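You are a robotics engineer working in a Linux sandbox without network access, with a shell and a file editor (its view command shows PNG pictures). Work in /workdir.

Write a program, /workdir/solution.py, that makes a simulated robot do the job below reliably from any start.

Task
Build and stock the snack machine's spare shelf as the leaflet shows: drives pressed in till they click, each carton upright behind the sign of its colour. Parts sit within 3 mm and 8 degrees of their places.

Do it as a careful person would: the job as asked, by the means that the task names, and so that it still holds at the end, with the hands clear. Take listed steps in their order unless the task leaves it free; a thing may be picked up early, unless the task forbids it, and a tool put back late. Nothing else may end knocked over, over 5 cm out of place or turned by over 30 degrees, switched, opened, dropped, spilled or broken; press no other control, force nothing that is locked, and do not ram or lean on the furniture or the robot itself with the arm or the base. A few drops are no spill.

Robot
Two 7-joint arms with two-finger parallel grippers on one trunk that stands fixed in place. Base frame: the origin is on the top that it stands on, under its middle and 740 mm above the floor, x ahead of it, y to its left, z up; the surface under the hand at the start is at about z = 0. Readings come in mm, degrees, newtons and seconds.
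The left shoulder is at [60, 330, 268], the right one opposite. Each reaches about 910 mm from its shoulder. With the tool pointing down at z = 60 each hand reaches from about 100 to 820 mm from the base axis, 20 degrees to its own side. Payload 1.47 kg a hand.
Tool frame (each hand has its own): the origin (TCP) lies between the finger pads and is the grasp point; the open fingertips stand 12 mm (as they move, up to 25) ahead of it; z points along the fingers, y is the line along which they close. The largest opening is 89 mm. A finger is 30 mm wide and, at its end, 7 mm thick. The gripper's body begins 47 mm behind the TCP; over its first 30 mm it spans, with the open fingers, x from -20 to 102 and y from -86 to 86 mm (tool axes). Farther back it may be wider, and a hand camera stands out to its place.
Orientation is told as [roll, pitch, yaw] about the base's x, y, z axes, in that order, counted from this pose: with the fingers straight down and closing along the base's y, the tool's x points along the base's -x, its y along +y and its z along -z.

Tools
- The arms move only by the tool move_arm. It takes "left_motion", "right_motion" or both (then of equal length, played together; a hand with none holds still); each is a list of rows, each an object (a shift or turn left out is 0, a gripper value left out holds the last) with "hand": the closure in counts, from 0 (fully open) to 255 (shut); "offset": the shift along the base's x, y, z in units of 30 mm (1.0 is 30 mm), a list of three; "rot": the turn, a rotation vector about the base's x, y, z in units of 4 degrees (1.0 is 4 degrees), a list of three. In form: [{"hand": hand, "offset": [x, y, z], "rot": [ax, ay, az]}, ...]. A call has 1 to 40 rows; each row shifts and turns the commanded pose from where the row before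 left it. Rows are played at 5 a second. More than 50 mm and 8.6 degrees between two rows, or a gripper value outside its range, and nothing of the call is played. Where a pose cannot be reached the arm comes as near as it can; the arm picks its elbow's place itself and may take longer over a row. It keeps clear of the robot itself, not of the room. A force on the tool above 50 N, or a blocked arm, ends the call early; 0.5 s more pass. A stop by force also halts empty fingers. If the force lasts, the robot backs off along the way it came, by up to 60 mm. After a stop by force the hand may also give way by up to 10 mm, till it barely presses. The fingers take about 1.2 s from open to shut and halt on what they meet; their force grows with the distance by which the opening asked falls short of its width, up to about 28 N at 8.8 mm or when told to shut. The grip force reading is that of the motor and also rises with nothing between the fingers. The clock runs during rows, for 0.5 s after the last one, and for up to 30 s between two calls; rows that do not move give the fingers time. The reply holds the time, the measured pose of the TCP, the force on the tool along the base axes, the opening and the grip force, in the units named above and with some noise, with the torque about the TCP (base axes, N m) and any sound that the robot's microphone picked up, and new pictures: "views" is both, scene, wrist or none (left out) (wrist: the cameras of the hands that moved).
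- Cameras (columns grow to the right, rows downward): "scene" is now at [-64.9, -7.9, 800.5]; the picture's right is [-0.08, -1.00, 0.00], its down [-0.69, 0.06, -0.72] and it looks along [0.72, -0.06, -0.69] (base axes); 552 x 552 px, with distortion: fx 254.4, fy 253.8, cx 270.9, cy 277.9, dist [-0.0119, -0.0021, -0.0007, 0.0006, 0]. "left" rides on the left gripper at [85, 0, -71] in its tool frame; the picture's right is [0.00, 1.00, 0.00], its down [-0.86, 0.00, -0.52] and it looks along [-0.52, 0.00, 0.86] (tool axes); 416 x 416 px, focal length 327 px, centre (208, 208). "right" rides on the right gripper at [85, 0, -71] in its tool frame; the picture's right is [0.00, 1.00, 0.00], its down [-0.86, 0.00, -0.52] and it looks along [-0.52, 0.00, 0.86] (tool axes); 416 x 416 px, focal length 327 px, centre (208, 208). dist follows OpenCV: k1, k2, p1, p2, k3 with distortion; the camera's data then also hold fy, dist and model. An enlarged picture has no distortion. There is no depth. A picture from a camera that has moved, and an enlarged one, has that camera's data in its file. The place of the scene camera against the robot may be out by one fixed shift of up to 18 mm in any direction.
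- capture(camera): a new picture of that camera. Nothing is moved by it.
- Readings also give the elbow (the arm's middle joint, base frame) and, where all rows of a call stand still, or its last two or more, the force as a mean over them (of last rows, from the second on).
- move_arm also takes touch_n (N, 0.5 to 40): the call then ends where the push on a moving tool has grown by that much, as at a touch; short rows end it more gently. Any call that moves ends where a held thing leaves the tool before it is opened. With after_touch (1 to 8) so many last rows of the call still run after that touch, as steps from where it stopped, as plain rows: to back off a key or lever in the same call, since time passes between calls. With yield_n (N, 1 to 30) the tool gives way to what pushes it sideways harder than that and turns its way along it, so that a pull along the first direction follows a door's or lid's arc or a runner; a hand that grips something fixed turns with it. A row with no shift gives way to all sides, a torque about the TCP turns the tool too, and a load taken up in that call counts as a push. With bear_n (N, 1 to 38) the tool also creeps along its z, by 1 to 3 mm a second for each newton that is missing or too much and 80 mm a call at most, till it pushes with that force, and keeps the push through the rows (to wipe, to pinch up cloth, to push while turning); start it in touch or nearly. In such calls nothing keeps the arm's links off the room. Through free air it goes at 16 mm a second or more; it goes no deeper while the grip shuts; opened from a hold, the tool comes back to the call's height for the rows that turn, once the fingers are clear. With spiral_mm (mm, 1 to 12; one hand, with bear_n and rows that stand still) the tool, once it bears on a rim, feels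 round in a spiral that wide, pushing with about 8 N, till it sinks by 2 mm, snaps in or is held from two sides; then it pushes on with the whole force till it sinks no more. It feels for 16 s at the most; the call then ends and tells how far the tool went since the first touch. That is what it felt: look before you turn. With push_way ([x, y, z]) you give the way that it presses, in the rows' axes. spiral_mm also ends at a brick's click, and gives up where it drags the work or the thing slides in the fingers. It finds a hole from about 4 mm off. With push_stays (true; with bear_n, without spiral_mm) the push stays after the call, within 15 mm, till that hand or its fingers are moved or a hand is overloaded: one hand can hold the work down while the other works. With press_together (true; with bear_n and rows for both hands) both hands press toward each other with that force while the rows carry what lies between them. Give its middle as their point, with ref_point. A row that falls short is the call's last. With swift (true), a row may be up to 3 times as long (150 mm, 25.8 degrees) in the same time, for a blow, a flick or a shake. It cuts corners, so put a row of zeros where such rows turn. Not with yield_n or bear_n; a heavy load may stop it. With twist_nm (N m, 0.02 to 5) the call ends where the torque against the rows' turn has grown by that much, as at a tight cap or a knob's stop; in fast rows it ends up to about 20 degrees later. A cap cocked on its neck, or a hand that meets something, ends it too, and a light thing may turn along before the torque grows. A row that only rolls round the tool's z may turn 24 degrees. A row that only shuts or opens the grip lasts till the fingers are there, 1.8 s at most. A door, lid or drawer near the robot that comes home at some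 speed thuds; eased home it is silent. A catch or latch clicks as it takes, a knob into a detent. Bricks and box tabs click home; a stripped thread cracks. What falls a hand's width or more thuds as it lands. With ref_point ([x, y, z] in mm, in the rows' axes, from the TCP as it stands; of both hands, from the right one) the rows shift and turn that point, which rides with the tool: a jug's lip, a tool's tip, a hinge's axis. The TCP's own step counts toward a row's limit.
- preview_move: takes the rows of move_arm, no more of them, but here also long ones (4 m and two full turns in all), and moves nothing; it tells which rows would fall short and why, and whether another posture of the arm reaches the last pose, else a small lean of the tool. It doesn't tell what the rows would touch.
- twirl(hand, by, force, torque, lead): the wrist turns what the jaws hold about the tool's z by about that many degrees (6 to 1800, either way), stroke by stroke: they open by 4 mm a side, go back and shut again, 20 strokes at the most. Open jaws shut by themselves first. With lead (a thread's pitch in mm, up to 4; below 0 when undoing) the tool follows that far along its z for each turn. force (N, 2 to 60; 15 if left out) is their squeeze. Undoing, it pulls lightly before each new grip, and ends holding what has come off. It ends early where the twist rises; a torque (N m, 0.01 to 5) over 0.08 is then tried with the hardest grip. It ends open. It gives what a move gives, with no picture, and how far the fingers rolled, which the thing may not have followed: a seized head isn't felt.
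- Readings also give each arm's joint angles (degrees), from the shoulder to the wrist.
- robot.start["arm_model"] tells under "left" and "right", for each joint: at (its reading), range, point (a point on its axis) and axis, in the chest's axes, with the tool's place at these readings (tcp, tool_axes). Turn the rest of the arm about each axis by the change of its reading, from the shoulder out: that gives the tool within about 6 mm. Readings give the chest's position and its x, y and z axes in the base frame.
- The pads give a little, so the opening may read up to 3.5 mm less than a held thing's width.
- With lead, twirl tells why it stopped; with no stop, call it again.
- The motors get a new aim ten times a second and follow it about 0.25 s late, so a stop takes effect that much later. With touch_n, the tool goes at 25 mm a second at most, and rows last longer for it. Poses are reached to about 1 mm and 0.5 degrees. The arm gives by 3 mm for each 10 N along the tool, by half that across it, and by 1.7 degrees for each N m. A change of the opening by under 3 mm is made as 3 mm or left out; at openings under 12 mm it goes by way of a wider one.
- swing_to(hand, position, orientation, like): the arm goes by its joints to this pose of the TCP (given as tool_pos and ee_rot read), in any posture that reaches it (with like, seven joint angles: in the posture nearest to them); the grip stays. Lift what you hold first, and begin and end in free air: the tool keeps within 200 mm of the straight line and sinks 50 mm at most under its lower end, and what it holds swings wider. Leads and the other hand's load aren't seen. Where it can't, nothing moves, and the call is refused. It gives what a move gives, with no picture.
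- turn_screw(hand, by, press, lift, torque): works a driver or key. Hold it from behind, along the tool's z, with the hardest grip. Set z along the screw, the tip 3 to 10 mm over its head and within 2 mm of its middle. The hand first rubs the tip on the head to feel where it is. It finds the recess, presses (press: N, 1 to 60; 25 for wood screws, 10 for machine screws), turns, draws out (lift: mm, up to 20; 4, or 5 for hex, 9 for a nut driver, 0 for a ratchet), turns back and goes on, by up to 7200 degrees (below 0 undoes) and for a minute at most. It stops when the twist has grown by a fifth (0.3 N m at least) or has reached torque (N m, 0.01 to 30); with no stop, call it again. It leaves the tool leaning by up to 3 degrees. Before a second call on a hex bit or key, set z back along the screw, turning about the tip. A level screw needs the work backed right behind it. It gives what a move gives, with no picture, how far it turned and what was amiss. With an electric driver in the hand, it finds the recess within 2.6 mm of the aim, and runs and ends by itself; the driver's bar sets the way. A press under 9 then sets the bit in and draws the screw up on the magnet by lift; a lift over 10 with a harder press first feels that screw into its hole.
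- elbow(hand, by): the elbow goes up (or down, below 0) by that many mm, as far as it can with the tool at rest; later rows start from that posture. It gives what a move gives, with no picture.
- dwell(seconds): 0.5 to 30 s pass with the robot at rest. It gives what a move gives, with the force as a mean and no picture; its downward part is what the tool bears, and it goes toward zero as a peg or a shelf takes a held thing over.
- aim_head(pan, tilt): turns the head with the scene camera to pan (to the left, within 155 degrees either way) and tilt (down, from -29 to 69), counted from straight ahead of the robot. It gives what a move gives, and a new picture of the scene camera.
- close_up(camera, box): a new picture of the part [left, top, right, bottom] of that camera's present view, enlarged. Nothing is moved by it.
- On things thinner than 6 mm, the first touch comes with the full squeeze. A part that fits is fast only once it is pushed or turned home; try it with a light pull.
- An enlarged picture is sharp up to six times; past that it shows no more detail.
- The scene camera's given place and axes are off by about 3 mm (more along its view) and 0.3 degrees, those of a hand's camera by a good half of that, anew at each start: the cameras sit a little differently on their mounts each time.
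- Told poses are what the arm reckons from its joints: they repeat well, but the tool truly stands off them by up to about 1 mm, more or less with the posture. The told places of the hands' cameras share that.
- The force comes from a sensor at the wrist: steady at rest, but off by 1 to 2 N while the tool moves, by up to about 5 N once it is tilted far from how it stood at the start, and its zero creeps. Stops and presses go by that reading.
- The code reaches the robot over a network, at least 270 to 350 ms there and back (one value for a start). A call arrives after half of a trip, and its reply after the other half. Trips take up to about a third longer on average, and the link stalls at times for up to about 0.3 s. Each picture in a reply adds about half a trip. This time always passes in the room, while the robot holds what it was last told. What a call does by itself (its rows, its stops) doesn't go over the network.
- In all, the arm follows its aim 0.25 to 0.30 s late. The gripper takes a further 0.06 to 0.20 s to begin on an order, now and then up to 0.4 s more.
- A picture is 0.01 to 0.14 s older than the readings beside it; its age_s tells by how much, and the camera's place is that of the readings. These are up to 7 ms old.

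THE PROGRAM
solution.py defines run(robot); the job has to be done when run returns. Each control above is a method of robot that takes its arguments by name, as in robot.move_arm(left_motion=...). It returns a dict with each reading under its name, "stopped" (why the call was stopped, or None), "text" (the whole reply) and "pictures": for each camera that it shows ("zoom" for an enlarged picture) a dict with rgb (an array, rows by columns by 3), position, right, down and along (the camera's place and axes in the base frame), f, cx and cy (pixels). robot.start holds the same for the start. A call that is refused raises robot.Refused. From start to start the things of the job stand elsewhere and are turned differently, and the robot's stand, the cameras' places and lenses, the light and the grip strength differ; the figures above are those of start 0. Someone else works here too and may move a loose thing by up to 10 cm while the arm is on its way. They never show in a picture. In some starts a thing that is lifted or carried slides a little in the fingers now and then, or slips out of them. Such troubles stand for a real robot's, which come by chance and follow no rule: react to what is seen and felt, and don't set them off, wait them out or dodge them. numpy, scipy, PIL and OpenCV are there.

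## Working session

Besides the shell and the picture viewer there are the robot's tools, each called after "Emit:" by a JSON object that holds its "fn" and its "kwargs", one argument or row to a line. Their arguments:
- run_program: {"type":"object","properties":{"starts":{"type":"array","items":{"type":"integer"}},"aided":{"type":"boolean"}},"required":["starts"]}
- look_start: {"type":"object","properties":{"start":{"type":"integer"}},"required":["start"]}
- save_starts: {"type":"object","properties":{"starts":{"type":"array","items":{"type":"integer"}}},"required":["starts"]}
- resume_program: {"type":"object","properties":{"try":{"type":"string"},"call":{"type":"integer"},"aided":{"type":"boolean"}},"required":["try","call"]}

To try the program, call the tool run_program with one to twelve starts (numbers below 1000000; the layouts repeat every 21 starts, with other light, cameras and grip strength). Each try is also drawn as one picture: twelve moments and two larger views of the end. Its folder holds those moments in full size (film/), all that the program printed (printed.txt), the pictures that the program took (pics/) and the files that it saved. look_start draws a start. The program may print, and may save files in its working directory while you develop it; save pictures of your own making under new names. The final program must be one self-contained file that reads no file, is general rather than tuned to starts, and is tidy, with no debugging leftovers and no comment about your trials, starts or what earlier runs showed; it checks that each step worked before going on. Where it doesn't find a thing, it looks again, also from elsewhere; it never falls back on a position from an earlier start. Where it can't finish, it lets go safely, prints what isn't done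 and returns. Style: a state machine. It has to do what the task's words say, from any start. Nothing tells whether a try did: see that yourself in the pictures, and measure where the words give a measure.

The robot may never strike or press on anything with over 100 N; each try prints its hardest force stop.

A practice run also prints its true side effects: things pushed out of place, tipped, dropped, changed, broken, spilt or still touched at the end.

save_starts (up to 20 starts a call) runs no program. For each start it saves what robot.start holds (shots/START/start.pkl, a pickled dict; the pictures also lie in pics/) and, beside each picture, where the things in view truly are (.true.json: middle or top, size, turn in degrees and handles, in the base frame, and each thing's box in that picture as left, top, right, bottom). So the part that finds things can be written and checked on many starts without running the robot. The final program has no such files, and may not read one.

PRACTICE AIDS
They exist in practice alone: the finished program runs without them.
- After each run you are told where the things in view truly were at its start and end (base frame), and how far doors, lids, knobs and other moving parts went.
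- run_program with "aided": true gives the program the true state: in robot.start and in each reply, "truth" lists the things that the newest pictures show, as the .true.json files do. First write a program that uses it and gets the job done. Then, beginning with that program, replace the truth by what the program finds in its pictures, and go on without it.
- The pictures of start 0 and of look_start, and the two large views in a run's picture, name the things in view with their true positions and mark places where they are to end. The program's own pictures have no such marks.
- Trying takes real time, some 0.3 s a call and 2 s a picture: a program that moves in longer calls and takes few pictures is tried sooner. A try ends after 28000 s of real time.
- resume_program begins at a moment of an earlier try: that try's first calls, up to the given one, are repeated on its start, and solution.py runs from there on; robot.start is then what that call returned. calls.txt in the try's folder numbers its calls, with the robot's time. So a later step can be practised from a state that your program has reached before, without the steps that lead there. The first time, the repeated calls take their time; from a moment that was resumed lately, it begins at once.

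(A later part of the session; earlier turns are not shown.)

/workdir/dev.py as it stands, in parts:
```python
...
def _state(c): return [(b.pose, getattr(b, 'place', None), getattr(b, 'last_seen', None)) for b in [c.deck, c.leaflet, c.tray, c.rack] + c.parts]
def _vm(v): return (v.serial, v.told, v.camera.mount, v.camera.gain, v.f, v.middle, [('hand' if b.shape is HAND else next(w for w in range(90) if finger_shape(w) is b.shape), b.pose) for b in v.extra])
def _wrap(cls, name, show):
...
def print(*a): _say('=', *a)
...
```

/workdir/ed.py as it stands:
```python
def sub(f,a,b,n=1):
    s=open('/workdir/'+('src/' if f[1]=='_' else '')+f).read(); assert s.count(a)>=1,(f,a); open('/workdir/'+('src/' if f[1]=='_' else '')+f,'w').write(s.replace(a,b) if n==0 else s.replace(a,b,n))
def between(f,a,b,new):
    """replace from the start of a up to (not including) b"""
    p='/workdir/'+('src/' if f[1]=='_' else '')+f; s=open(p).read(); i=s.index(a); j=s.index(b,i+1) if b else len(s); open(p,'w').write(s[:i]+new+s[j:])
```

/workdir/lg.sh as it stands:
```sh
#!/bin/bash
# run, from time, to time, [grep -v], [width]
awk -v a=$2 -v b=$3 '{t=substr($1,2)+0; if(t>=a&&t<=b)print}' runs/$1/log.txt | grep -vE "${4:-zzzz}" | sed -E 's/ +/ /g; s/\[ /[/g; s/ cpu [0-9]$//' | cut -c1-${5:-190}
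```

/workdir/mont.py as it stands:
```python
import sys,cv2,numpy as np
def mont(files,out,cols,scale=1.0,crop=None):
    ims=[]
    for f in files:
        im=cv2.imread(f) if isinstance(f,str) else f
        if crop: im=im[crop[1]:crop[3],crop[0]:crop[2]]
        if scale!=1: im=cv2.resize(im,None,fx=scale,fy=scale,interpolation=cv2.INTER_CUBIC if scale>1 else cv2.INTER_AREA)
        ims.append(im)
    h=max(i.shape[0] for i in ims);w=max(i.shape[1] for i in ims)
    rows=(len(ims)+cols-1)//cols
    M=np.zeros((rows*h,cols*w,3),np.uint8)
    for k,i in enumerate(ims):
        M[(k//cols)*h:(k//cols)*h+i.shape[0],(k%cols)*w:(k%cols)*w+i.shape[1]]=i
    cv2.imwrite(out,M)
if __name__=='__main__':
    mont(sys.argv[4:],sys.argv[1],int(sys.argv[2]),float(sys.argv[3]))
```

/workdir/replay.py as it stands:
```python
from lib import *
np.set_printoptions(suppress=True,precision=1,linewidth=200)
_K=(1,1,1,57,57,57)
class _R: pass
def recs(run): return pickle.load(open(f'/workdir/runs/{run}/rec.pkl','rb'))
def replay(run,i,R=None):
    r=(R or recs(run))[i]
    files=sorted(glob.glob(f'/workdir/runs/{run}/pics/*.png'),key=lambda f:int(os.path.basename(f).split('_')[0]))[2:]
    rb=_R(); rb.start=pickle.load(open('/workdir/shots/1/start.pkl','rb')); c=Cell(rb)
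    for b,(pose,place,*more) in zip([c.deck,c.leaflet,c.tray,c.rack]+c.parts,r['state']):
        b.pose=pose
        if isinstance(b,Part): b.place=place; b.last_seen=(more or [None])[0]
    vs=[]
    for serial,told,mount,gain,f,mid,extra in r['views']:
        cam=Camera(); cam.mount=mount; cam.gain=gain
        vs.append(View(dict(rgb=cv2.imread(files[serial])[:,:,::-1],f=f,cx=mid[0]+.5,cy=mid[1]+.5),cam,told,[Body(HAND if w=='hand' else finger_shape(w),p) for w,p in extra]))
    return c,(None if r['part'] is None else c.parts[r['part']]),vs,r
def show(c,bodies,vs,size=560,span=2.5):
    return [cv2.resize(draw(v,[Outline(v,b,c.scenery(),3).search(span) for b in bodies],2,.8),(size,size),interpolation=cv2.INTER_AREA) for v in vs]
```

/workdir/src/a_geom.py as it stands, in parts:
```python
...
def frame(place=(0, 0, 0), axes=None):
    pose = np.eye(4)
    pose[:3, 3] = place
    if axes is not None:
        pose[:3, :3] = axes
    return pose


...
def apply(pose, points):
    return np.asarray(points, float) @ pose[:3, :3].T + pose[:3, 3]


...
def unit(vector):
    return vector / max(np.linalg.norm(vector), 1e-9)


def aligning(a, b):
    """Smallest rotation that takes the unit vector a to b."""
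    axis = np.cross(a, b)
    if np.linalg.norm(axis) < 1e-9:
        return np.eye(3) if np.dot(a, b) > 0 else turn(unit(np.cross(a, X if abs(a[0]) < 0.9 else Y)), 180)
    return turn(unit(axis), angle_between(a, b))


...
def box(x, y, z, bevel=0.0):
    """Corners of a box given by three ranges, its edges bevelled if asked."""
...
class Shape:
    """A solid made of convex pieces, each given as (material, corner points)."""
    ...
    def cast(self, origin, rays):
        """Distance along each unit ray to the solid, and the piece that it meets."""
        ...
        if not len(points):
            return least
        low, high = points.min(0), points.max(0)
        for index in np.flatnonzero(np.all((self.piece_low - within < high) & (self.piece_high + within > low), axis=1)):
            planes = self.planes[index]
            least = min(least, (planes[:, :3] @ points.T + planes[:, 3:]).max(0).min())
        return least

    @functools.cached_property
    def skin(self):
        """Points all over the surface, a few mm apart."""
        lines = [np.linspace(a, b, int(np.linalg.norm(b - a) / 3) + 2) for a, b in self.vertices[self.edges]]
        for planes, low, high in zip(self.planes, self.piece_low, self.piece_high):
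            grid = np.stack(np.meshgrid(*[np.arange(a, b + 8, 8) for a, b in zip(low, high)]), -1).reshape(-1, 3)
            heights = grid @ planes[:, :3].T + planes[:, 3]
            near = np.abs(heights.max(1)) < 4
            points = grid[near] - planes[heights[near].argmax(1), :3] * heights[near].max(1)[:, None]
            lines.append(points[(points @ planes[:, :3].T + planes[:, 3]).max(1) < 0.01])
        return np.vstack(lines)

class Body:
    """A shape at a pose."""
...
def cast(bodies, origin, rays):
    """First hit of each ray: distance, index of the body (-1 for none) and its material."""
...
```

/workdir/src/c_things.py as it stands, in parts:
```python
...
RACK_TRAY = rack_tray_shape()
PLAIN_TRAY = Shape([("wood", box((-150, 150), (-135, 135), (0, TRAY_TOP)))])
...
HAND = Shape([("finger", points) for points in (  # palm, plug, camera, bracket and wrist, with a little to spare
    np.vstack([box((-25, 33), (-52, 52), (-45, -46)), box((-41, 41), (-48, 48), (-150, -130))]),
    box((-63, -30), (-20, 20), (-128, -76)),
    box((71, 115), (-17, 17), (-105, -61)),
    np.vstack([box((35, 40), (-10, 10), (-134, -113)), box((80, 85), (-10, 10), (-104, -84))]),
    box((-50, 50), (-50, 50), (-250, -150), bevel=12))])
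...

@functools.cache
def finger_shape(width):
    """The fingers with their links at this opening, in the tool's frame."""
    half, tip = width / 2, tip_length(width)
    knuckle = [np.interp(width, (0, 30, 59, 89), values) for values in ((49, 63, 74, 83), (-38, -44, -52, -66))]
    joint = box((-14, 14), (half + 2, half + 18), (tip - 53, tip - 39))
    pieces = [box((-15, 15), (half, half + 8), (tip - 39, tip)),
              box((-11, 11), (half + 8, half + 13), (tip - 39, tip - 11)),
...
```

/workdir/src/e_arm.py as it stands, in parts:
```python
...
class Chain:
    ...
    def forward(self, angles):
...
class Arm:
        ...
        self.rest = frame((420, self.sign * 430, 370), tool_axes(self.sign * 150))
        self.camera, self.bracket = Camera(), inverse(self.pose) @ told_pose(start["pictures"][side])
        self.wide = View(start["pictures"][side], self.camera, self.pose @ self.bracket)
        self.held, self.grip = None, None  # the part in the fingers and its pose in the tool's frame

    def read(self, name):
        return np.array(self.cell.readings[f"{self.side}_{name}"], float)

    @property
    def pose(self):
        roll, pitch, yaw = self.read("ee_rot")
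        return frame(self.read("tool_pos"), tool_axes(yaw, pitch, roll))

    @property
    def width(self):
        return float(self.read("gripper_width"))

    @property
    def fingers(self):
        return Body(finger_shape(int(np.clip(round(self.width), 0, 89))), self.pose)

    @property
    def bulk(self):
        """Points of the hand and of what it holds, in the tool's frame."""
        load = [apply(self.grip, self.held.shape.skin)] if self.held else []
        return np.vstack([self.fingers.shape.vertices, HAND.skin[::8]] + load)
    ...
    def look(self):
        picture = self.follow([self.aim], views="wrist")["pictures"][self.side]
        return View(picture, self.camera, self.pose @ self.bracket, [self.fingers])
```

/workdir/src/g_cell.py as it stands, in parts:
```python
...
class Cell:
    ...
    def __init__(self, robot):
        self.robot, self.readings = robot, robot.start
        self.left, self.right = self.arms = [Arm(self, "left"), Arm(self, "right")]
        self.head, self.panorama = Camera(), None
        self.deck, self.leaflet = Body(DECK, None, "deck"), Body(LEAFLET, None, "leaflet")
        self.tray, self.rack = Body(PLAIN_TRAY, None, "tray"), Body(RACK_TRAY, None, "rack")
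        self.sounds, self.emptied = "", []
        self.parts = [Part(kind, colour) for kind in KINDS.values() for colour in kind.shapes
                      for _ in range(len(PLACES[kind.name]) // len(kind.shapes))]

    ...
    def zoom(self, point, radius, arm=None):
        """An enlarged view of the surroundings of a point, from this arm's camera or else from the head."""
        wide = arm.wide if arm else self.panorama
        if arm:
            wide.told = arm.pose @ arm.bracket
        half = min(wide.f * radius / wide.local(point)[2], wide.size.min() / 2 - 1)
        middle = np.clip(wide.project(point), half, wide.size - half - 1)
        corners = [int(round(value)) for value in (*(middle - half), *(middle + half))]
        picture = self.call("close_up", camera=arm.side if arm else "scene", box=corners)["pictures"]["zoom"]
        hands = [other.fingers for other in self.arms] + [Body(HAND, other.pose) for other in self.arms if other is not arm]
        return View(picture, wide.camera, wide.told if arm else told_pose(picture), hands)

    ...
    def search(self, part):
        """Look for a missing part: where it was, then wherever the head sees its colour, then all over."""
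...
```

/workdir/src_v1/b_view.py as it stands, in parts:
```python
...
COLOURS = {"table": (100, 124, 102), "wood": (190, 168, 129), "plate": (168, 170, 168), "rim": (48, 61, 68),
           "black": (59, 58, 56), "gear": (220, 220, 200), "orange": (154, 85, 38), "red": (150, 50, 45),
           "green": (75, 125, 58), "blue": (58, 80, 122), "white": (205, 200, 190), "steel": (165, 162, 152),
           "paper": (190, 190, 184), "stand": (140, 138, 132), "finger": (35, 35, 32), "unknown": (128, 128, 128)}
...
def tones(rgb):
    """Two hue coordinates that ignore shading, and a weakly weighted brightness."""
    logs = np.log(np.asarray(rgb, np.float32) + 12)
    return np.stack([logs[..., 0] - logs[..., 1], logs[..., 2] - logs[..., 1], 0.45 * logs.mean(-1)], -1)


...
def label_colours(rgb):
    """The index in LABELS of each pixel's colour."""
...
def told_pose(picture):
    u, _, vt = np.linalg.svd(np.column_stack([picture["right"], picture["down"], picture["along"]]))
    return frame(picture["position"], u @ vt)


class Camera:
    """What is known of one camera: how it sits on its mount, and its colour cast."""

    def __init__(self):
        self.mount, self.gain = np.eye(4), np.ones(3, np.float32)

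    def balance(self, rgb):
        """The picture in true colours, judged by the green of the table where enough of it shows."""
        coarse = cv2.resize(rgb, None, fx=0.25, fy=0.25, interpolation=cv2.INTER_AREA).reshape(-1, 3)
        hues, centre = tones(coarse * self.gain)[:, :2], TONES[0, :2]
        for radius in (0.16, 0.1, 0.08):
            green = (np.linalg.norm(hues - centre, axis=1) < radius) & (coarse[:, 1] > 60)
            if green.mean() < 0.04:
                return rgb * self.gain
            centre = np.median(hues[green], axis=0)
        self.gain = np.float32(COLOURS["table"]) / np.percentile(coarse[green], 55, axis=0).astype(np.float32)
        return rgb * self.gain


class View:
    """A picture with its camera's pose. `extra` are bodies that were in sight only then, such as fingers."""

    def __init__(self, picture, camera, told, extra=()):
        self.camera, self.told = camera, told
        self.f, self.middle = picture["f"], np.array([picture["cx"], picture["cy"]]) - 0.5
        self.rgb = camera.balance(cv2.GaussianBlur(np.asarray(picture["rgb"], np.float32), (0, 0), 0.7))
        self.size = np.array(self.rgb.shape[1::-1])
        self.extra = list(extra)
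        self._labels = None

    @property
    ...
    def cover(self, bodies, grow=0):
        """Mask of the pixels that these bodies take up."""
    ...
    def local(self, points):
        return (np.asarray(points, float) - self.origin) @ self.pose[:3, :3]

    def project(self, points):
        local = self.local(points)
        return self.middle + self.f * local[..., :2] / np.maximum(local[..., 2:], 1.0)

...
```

```bash
cd /workdir && cat > slips.py <<'EOF'
import glob,re,sys
for f in sorted(glob.glob('runs/0*/log.txt')):
    if f.split('/')[1][:3] < sys.argv[1]: continue
    L=[l.rstrip() for l in open(f)]
    for i,l in enumerate(L):
        if 'held thing left' in l and '!' in l:
            t=float(l[1:].split()[0]); g=[x for x in L[:i] if re.search(r'\] (GRASP|APPROACH|HAND_OVER) > ',x)][-1]; ch=[x for x in L[:i] if 'CHOOSE > APPROACH' in x][-1]
            nx=next((x for x in L[i:] if re.search(r'\] [A-Z_]+ > ',x)),'')
            print(f.split('/')[1],int(t),'+%d s'%(t-float(g[1:].split()[0])),re.search(r'APPROACH (.*?) \[',ch)[1],re.search(r'\] ([A-Z_]+ > [A-Z_]+)',nx)[1], 'inj' if any('INJECTED' in x for x in L[i:i+2]) else '')
EOF
python3 slips.py 000; for r in runs/00[5-9]*/log.txt runs/01[0-3]*/log.txt; do echo -n "$(grep -c 'GRASP > [CH][AA]' $r) "; done
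```

```text
012_start3 651 +9 s drive CARRY_OVER > LOST 
012_start5 379 +3 s pusher CARRY_OVER > LOST 
013_start12 450 +3 s pusher CARRY_OVER > LOST inj
013_start12 1219 +1 s divider CARRY_OVER > LOST 
013_start13 402 +12 s drive ALIGN > LOST 
013_start16 2388 +2 s red sign CARRY_OVER > LOST 
013_start18 237 +3 s pusher CARRY_OVER > LOST 
013_start18 735 +3 s blue sign CARRY_OVER > LOST 
013_start6 156 +4 s drive CARRY_OVER > LOST inj
013_start8 1003 +10 s guard GRASP > LOST 
 19 15 19 21 15 18 21 25 28 28 9 15 27 19 21 21 22 18 grep: runs/00[5-9]*/log.txt: No such file or directory
```

```bash
cd /workdir && ./lg.sh 013_start6 148 160 zzz 200; ./lg.sh 013_start12 444 452 zzz 200; ./lg.sh 013_start13 388 404 zzz 200; ./lg.sh 012_start3 636 690 zzz 200; ./lg.sh 013_start8 985 1004 zzz 200
```

```text
[152 #59] GRASP > CARRY_OVER width 29.9 F [-0.1 -0.4 -0.5] grip 23.8
[156 #61] ! move_arm stopped in row 1 (left hand): the held thing left the tool; the commanded pose is now the measured one | None
[156 #61] INJECTED drop drive row 3 of 12 [571.6 184. 52.6]
[156 #61] CARRY_OVER > LOST width 0.0 F [-0.6 -0.1 1.9] grip 17.9
[156 #61] = drive slipped out of the fingers
[158 #62] LOST > CHOOSE
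[158 #62] CHOOSE > SEARCH
[447 #203] GRASP > CARRY_OVER width 4.8 F [0. 0.2 -0.6] grip 26.8
[450 #204] ! move_arm stopped in row 8 (left hand): the held thing left the tool; the commanded pose is now the measured one | None
[451 #205] INJECTED drop pusher row 31 of 44 [483.4 370. 120.7]
[451 #205] CARRY_OVER > LOST width 0.0 F [0.3 0.2 -0.4] grip 22.9
[451 #205] = pusher slipped out of the fingers
[452 #206] LOST > CHOOSE
[452 #206] CHOOSE > SEARCH
[390 #155] GRASP > CARRY_OVER width 30.0 F [-0.2 -0.1 -1.6] grip 28.0
[394 #156] CARRY_OVER > ALIGN width 30.0 F [0.1 0. -1.6] grip 27.9
[396 #158] follow_deck r40 True 0.85 [439.3 -75.7] 86.50
[396 #158] sight_load r41 0.98 n2 grip [-0.1 0.1 0.7 0.1 0.1 -0.2] deck [439.2 -75.7] 86.53 | err [-1.3 -0.7 -1.3] tilt 0 yaw -93.0
[402 #160] ! move_arm stopped in row 13 (right hand): the held thing left the tool; the commanded pose is now the measured one | None
[402 #160] SHORT right [0.1 -0.2 38.1 0.1 -0.1 -0. ] [38.9 0.2 0.4 140.4 -0.2 39.3 -46.8] [-0.1 -0.1 -0.8] ['stopped in row 13 (right hand): the held thing left the tool; the commanded pose is now the
[403 #162] ALIGN > LOST
[403 #162] = drive slipped out of the fingers
[642 #264] GRASP > CARRY_OVER width 30.0 F [-0.2 0.1 0.4] grip 27.8
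[651 #266] ! move_arm stopped in row 30 (right hand): the held thing left the tool; the commanded pose is now the measured one | thud
[651 #266] SHORT right [-0.2 -3.8 0.1 0.1 0. -8.2] [12.8 22.7 12.4 99.4 -5.5 58.5 -154.1] [-0.4 0.2 -0.3] ['heard: thud', 'stopped in row 30 (right hand): the held thing left the tool; the commanded p
[651 #266] CARRY_OVER > LOST width 0.0 F [-0.4 0.2 -0.3] grip 19.3
[651 #266] = drive slipped out of the fingers
[652 #267] LOST > CHOOSE
[652 #267] CHOOSE > SEARCH
[661 #271] refresh r93 found drive [592.7 -94.2 27.8] [-0.04, 0.99, 0.1] | missing 
[661 #271] SEARCH > CHOOSE
[661 #271] CHOOSE > APPROACH drive [592.7 -94.2 27.8] right to stage [560. -190. 0.] cost 7.1 w44 open 60/56 tilt 35/50 tcp [0. 19.5 33.3]
[670 #274] confirm r94 drive True 0.79 [593.2 -95. 29.7] moved [0.5 -0.7 1.9 -1.1 -1.2 0.1] | err [-0.5 -1.2 -1. ] tilt 85 yaw -23.0
[670 #274] APPROACH > GRASP
[679 #277] GRASP > CARRY_OVER width 44.0 F [-0.6 0.8 0. ] grip 27.0
[685 #279] CARRY_OVER > ALIGN width 44.0 F [-0.8 0.7 -0.6] grip 27.1
[686 #281] sight_load r95 0.88 n2 grip [0.6 -0.1 -0.3 0.5 0.3 0.1] deck [486.2 -50.5] -170.54 | err [-0.4 0.2 -0.8] tilt 1 yaw 60.0
[993 #434] confirm r123 guard True 1.0 [539.2 -325.4 25. ] moved [-0.3 -0.1 -0. 0. -0.1 -0.1] | err [-0.4 0.8 -0. ] tilt 0 yaw 90.0
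[993 #434] APPROACH > GRASP
[1003 #438] ! move_arm stopped in row 3 (right hand): the held thing left the tool; the commanded pose is now the measured one | None
[1003 #438] GRASP > LOST width 0.0 F [-0.4 -0.9 0. ] grip 22.6
[1003 #438] = guard slipped out of the fingers
[1004 #439] LOST > CHOOSE
[1004 #439] CHOOSE > SEARCH
```

```bash
cd /workdir && cat lib.py | head -40; cat > drops.py <<'EOF'
from replay import *
import re
def drops(tag):
    out=[]
    for f in sorted(glob.glob(f'/workdir/runs/{tag}*/log.txt'),key=lambda f:int(re.search(r'start(\d+)',f)[1])):
        L=[l.rstrip() for l in open(f)]; run=f.split('/')[-2]
        for i,l in enumerate(L):
            if m:=re.search(r'= (.*) slipped out',l):
                nx=next((x for x in L[i:] if 'refresh r' in x),None)
                if nx: out.append((run,m[1],int(re.search(r'refresh r(\d+)',nx)[1])))
    return out
if __name__=='__main__':
    D=drops('013'); print(len(D)); R=recs(D[0][0]); print([t for t in R[D[0][2]]['truth'] if 'divider' in t['name']][:1])
EOF
python3 drops.py
```

```text
import glob,os
exec('\n'.join(open(f).read() for f in sorted(glob.glob(os.path.dirname(os.path.abspath(__file__))+'/src/*.py'))))
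import pickle,json
from mont import mont
def draw(view,outlines,scale=2,gamma=1):
    im=cv2.resize(np.clip(255*(view.rgb/255)**gamma,0,255).astype(np.uint8)[:,:,::-1],None,fx=scale,fy=scale,interpolation=cv2.INTER_CUBIC)
    for o in outlines:
        ok=(o.strength>0.15)&(np.linalg.norm(o.found-o.pixels,axis=1)<1.5)
        for p,k in zip(o.pixels,ok):
            q=((p+0.5)*scale-0.5)*16
            cv2.circle(im,(int(q[0]),int(q[1])),16,(0,255,255) if k else (255,0,255),-1,cv2.LINE_AA,4)
    return im
62
[{'name': 'lane divider', 'centre': [420.0, -365.0, 32.0], 'size': [3.0, 130.0, 48.0], 'yaw': 90.0, 'tilt': 0, 'foot_top_z': [8.0, 56.0]}]
```

```bash
cd /workdir && cat > sheet.py <<'EOF'
from drops import *
def culprit(c,name,r):
    kind=name.split()[-1]; col=name.split()[0] if ' ' in name else ''
    known=[p.centre for p in c.parts if p.pose is not None and p.kind.name==kind]
    ts=[t for t in r['truth'] if kind in t['name'] and col in t['name'] and all(np.linalg.norm(k-t['centre'])>8 for k in known)]
    return ts[-1] if ts else None
def crop(v,p,rad,size=200):
    m=v.project(np.array(p)); h=v.f*rad/v.local(np.array(p))[2]
    M=np.array([[2*h/size,0,m[0]-h],[0,2*h/size,m[1]-h]])
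    return cv2.warpAffine(np.clip(255*(v.rgb/255)**.8,0,255).astype(np.uint8)[:,:,::-1],M,(size,size),flags=cv2.INTER_CUBIC|cv2.WARP_INVERSE_MAP)
def grid(ims,n):
    ims=ims+[np.zeros_like(ims[0])]*(-len(ims)%n)
    return np.vstack([np.hstack(ims[i:i+n]) for i in range(0,len(ims),n)])
if __name__=='__main__':
    ims=[]; cache={}
    for k,(run,name,i) in enumerate(drops('013')):
        if not re.search(sys.argv[1],name): continue
        R=cache.setdefault(run,None) or recs(run); cache[run]=R
        c,_,vs,r=replay(run,i,R); t=culprit(c,name,r)
        if not t or not vs: print(k,run,name,i,'no truth'); continue
        print(k,run[9:],name,'r%d'%i,t['centre'],'tilt',t['tilt'],t['foot_top_z'],end=' | ')
        im=np.hstack([crop(v,t['centre'],max(t['size'])*.55+25,190) for v in (vs*2)[:2]]); cv2.putText(im,str(k),(3,16),0,.6,(0,255,255),2); ims.append(im)
    cv2.imwrite('/tmp/s.png',grid(ims,4))
EOF
python3 -c "
import sys; sys.argv=['x','divider|guard|sign']
exec(open('sheet.py').read())"
```

```text
0 1 divider r56 [432.0, -116.0, 16.0] tilt 82 [8.0, 24.0] | 1 1 divider r74 [523.0, -128.0, 18.0] tilt 92 [16.0, 21.0] | 2 1 guard r94 [543.0, -180.0, 30.0] tilt 92 [16.0, 44.0] | 5 4 guard r104 [535.0, -344.0, 33.0] tilt 0 [16.0, 50.0] | 6 4 blue sign r123 [527.0, -220.0, 2.0] tilt 90 [0.0, 3.0] | 10 6 divider r61 [445.0, -107.0, 9.0] tilt 91 [7.0, 11.0] | 11 6 guard r90 [479.0, -62.0, 34.0] tilt 0 [17.0, 51.0] | 12 6 blue sign r125 [567.0, -181.0, 22.0] tilt 0 [8.0, 36.0] | 18 8 divider r96 [481.0, -101.0, 19.0] tilt 90 [17.0, 21.0] | 19 8 divider r118 [481.0, -101.0, 19.0] tilt 90 [17.0, 21.0] | 20 8 guard r124 [540.0, -325.0, 25.0] tilt 0 [8.0, 42.0] | 21 8 green sign r158 [519.0, -39.0, 19.0] tilt 35 [7.0, 32.0] | 25 9 divider r135 [420.0, -346.0, 32.0] tilt 0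 [8.0, 56.0] | 26 9 divider r151 [420.0, -346.0, 32.0] tilt 0 [8.0, 56.0] | 27 9 guard r179 [510.0, -205.0, 28.0] tilt 91 [15.0, 41.0] | 29 10 divider r74 [399.0, -217.0, 14.0] tilt 79 [8.0, 20.0] | 30 10 red sign r139 [590.0, -109.0, 2.0] tilt 90 [0.0, 3.0] | 36 12 divider r178 [428.0, -131.0, 19.0] tilt 90 [17.0, 20.0] | 37 12 divider r197 [419.0, -301.0, 32.0] tilt 13 [8.0, 56.0] | 41 13 divider r76 [420.0, -234.0, 9.0] tilt 92 [7.0, 12.0] | 42 13 divider r79 [437.0, -139.0, 46.0] tilt 20 [13.0, 78.0] | 43 13 guard r159 [525.0, -146.0, 44.0] tilt 90 [0.0, 87.0] | 47 16 divider r107 [507.0, -196.0, 20.0] tilt 90 [17.0, 23.0] | 48 16 divider r119 [451.0, -289.0, 41.0] tilt 0 [17.0, 65.0] | 49 16 guard r250 [514.0, -354.0, 19.0] tilt 89 [16.0, 21.0] | 50 16 green sign r306 [598.0, -290.0, 18.0] tilt 90 [16.0, 19.0] | 51 16 red sign r328 [599.0, -460.0, 22.0] tilt 0 [8.0, 36.0] | 53 17 divider r127 [428.0, -225.0, 9.0] tilt 91 [7.0, 11.0] | 54 17 guard r131 [511.0, -314.0, 19.0] tilt 89 [15.0, 22.0] | 55 17 red sign r142 [603.0, -460.0, 22.0] tilt 15 [8.0, 36.0] | 59 18 guard r84 [507.0, -206.0, 17.0] tilt 85 [8.0, 26.0] | 60 18 blue sign r101 [555.0, -247.0, 14.0] tilt 110 [8.0, 20.0] | 61 18 green sign r103 [577.0, -279.0, 18.0] tilt 89 [16.0, 20.0] | 
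```

View /tmp/s.png

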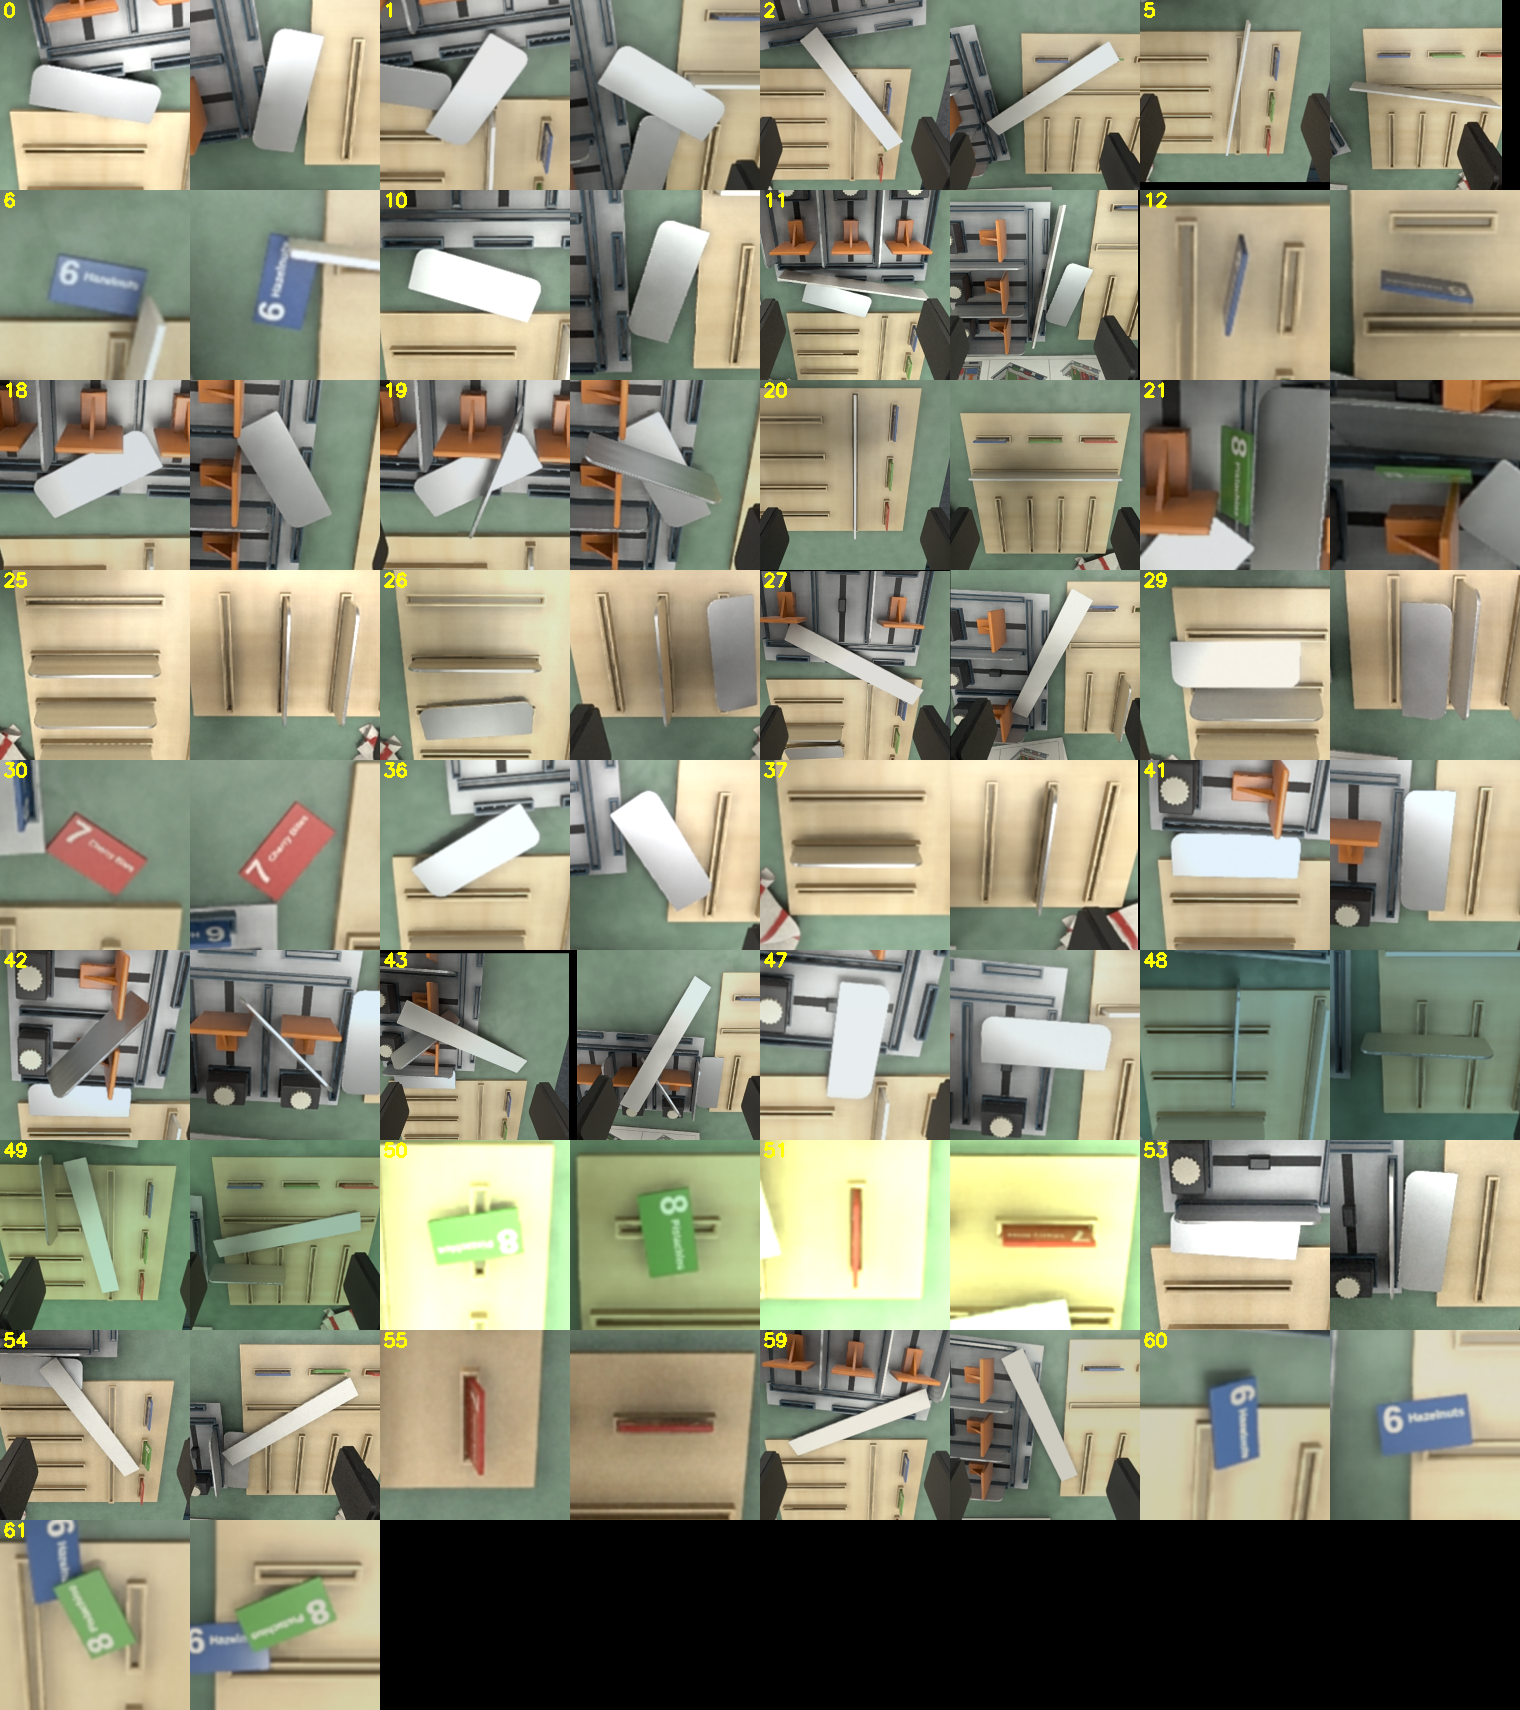

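```bash
cd /workdir && python3 -c "
import sys; sys.argv=['x','drive|pusher|carton']
exec(open('sheet.py').read())"; echo; python3 - <<'EOF'
from replay import *
for run in ('013_start16','013_start4'):
    R=recs(run); g=[(v[0],v[3]) for r in R for v in r['views'] if abs(v[4]-R[5]['views'][0][4])<3]
    print(run,' '.join('%d:%s'%(s,np.round(x*100).astype(int).tolist()) for s,x in g[::9]).replace(', ',','))
EOF
```

```text
3 013_start4 drive 11 no truth
4 4 pusher r66 [535.0, 83.0, 39.0] tilt 1 [7.0, 70.0] | 7 4 blue carton r134 [421.0, -127.0, 55.0] tilt 0 [7.0, 102.0] | 8 6 drive r18 [567.0, 200.0, 28.0] tilt 0 [8.0, 47.0] | 9 6 pusher r37 [556.0, -21.0, 34.0] tilt 75 [7.0, 62.0] | 13 6 red carton r169 [474.0, 203.0, 41.0] tilt 90 [8.0, 74.0] | 14 6 blue carton r171 [395.0, 200.0, 23.0] tilt 90 [8.0, 38.0] | 15 8 drive r32 [685.0, 65.0, 15.0] tilt 90 [0.0, 30.0] | 16 8 pusher r57 [573.0, -87.0, 34.0] tilt 75 [7.0, 62.0] | 17 8 pusher r66 [479.0, -84.0, 35.0] tilt 76 [7.0, 62.0] | 22 8 blue carton r184 [389.0, 360.0, 56.0] tilt 0 [8.0, 103.0] | 23 013_start9 drive 35 no truth
24 9 pusher r57 [583.0, 52.0, 19.0] tilt 90 [-15.0, 53.0] | 28 10 pusher r32 [565.0, 330.0, 28.0] tilt 90 [8.0, 48.0] | 31 10 red carton r237 [496.0, 29.0, 55.0] tilt 0 [7.0, 102.0] | 32 10 blue carton r246 [428.0, 276.0, 56.0] tilt 0 [8.0, 103.0] | 33 10 green carton r249 [428.0, 219.0, 23.0] tilt 90 [8.0, 38.0] | 34 12 pusher r39 [457.0, 23.0, 38.0] tilt 72 [7.0, 69.0] | 35 12 pusher r59 [502.0, 348.0, 39.0] tilt 0 [8.0, 70.0] | 38 12 red carton r244 [320.0, 252.0, 21.0] tilt 97 [0.0, 41.0] | 39 13 drive r29 [578.0, -20.0, 22.0] tilt 90 [0.0, 44.0] | 40 13 drive r42 [375.0, -72.0, 28.0] tilt 0 [8.0, 47.0] | 44 13 green carton r191 [492.0, 119.0, 31.0] tilt 90 [8.0, 53.0] | 45 13 red carton r213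 [480.0, -72.0, 56.0] tilt 2 [7.0, 104.0] | 46 16 pusher r42 [522.0, 187.0, 27.0] tilt 90 [-7.0, 61.0] | 52 17 pusher r70 [617.0, 6.0, 31.0] tilt 0 [0.0, 62.0] | 56 17 red carton r170 [495.0, -66.0, 59.0] tilt 10 [7.0, 112.0] | 57 17 green carton r181 [390.0, 235.0, 56.0] tilt 0 [8.0, 103.0] | 58 18 pusher r32 [444.0, 91.0, 39.0] tilt 0 [8.0, 70.0] | 
013_start16 12:[74,77,76] 13:[74,77,76] 16:[95,97,98] 26:[82,84,84] 36:[75,77,77] 46:[74,76,76] 54:[75,79,78] 59:[78,81,81] 62:[83,86,86] 65:[82,85,85] 67:[75,79,78] 68:[82,86,85] 72:[79,82,82] 75:[79,81,81] 78:[80,84,83] 80:[88,91,91] 84:[78,80,80] 95:[90,91,93] 105:[78,82,81] 115:[77,80,79] 124:[42,59,64] 133:[82,85,85] 135:[76,79,79] 149:[80,83,82] 160:[66,84,70] 164:[81,85,84] 171:[43,59,59] 177:[81,84,84] 183:[81,84,83] 194:[65,82,69] 198:[70,73,72] 208:[46,62,63] 214:[79,82,82] 220:[79,82,81] 231:[83,86,86] 233:[80,83,83] 245:[44,58,54] 251:[77,80,79] 254:[71,74,73] 265:[82,84,85] 267:[78,81,81] 279:[47,62,57] 285:[78,81,80] 293:[64,82,70] 302:[83,86,86] 304:[75,78,77] 312:[58,74,63] 318:[87,89,89] 328:[46,62,63] 334:[81,84,84] 338:[78,81,80] 348:[51,68,62] 352:[79,82,82] 360:[42,60,64] 366:[87,90,90] 371:[118,150,126] 387:[72,91,76] 391:[74,77,76] 400:[152,177,138] 404:[88,91,91] 409:[54,69,61]
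013_start4 12:[83,93,101] 13:[83,93,101] 14:[94,98,103] 18:[89,93,97] 22:[81,86,90] 34:[100,104,110] 48:[93,108,114] 62:[127,131,141] 72:[87,90,95] 82:[79,82,86] 92:[94,107,115] 104:[110,125,137] 118:[93,105,113] 131:[99,113,123] 143:[98,110,120] 152:[96,100,105] 162:[79,91,96] 177:[80,92,97] 189:[87,99,107] 200:[90,103,111] 205:[85,89,93] 210:[86,98,105] 211:[86,98,105] 210:[86,98,105]
```

View /tmp/s.png

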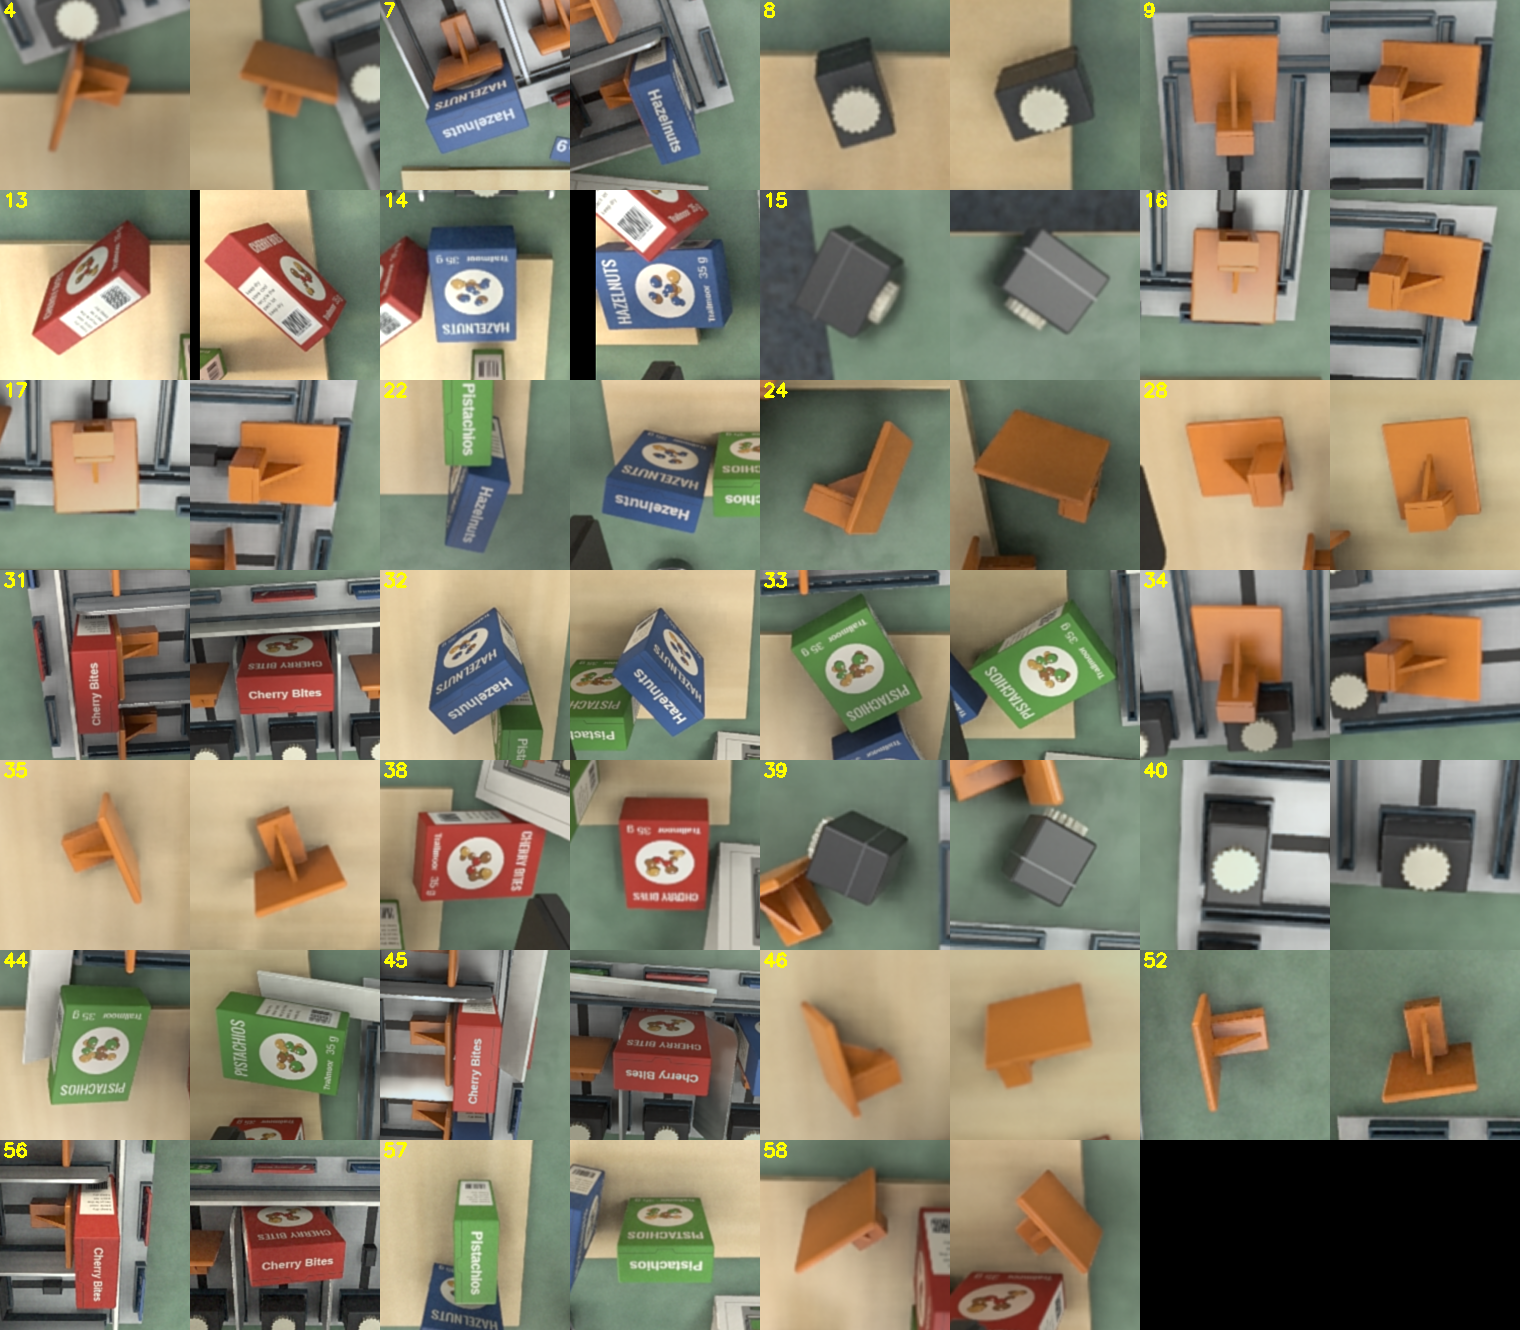

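```bash
cd /workdir && rm -rf src_v2 && cp -r src src_v2 && cat ed.py && python3 - <<'EOF'
from ed import *
between('b_view.py','class Camera:','class View:','''class Camera:
    """What is known of one camera: how it sits on its mount, and its colour cast."""

    def __init__(self):
        self.mount, self.gain = np.eye(4), np.ones(3, np.float32)

    def balance(self, rgb, wooden):
        """The picture in true colours, judged by the table and by the trays, which show where `wooden` says."""
        pixels = rgb[2::4, 2::4].reshape(-1, 3)
        true = np.where(wooden[2::4, 2::4].reshape(-1, 1), COLOURS["wood"], COLOURS["table"])
        usable = (pixels[:, 1] > 60) & (pixels.max(1) < 245)
        for chosen in (usable & ~wooden[2::4, 2::4].ravel(), usable):
            casts, centre = (tones(pixels * self.gain) - tones(true))[:, :2], 0
            for radius in (0.16, 0.1, 0.08):
                alike = chosen & (np.linalg.norm(casts - centre, axis=1) < radius)
                centre = np.median(casts[alike], axis=0) if alike.any() else 0
            if alike.mean() > 0.04:
                self.gain = np.float32(np.percentile(true[alike] / pixels[alike].clip(1), 45, axis=0))
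                break
        return rgb * self.gain


''')
sub('b_view.py','''    def __init__(self, picture, camera, told, extra=()):''','''    def __init__(self, picture, camera, told, extra=(), trays=()):''')
sub('b_view.py','''        self.rgb = camera.balance(cv2.GaussianBlur(np.asarray(picture["rgb"], np.float32), (0, 0), 0.7))
        self.size = np.array(self.rgb.shape[1::-1])
        self.extra = list(extra)
        self._labels = None
''','''        self.rgb = cv2.GaussianBlur(np.asarray(picture["rgb"], np.float32), (0, 0), 0.7)
        self.rgb = camera.balance(self.rgb, self.cover([tray for tray in trays if tray.pose is not None]))
        self.size, self.extra = np.array(self.rgb.shape[1::-1]), list(extra)
''')
sub('b_view.py','''    @property
    def labels(self):
        if self._labels is None:
            self._labels = label_colours(self.rgb)
        return self._labels
''','''    @functools.cached_property
    def labels(self):
        return label_colours(self.rgb)
''')
sub('e_arm.py','''return View(picture, self.camera, self.pose @ self.bracket, [self.fingers])''','''return View(picture, self.camera, self.pose @ self.bracket, [self.fingers], self.cell.trays)''')
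sub('g_cell.py','''self.tray, self.rack = Body(PLAIN_TRAY, None, "tray"), Body(RACK_TRAY, None, "rack")''','''self.tray, self.rack = self.trays = [Body(PLAIN_TRAY, None, "tray"), Body(RACK_TRAY, None, "rack")]''')
sub('g_cell.py','''        return View(picture, wide.camera, wide.told if arm else told_pose(picture), hands)''','''        hands += [limb for other in self.arms if other is not arm for limb in other.limbs]
        return View(picture, wide.camera, wide.told if arm else told_pose(picture), hands, self.trays)''')
sub('e_arm.py','''    @property
    def bulk(self):''','''    @property
    def limbs(self):
        """Generous bodies round the upper arm, the forearm and the wrist."""
        joints = self.chain.forward(self.read("joint angles"))[1][[1, 3, 4]]
        ends = [*joints, apply(self.pose, -230 * Z)]
        return [Body(limb_shape(round(np.linalg.norm(b - a), -1)), frame(a, aligning(Z, unit(b - a))))
                for a, b in zip(ends, ends[1:])]

    @property
    def bulk(self):''')
sub('c_things.py','''@functools.cache
def gripper_points(''','''@functools.cache
def limb_shape(length):
    return Shape([("unknown", box((-58, 58), (-58, 58), (-58, length + 58), bevel=30))])


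@functools.cache
def gripper_points(''')
sub('dev.py',"""[('hand' if b.shape is HAND else next(w for w in range(90) if finger_shape(w) is b.shape), b.pose) for b in v.extra])""","""[('hand' if b.shape is HAND else -b.shape.high[2] + 58 if len(b.shape.corners) == 1 else next(w for w in range(90) if finger_shape(w) is b.shape), b.pose) for b in v.extra])""")
sub('replay.py',"""[Body(HAND if w=='hand' else finger_shape(w),p) for w,p in extra]))""","""[Body(HAND if w=='hand' else limb_shape(-w) if w<0 else finger_shape(w),p) for w,p in extra],c.trays))""")
sub('replay.py',"cam.gain=gain","cam.gain=gain if run>'014' else np.ones(3,np.float32)*.85")
EOF
python3 - <<'EOF'
from sheet import *
ims=[]
for run,ids in (('013_start16',(119,250,306,328)),('013_start4',(104,123))):
    R=recs(run)
    for i in ids:
        c,_,vs,r=replay(run,i,R)
        for v in vs:
            print(np.round(v.camera.gain*100),end=' '); ims.append(cv2.resize(np.clip(v.rgb,0,255).astype(np.uint8)[:,:,::-1],(200,200)))
cv2.imwrite('/tmp/s.png',grid(ims,6))
EOF
```

```text
def sub(f,a,b,n=1):
    s=open('/workdir/'+('src/' if f[1]=='_' else '')+f).read(); assert s.count(a)>=1,(f,a); open('/workdir/'+('src/' if f[1]=='_' else '')+f,'w').write(s.replace(a,b) if n==0 else s.replace(a,b,n))
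def between(f,a,b,new):
    """replace from the start of a up to (not including) b"""
    p='/workdir/'+('src/' if f[1]=='_' else '')+f; s=open(p).read(); i=s.index(a); j=s.index(b,i+1) if b else len(s); open(p,'w').write(s[:i]+new+s[j:])
[91. 94. 95.] [91. 93. 94.] [79. 82. 81.] [74. 78. 77.] [74. 79. 77.] [90. 93. 93.] [74. 78. 77.] [79. 82. 81.] [ 83.  94. 101.] [ 98. 110. 120.] [ 90. 103. 110.] [100. 113. 123.] 
```

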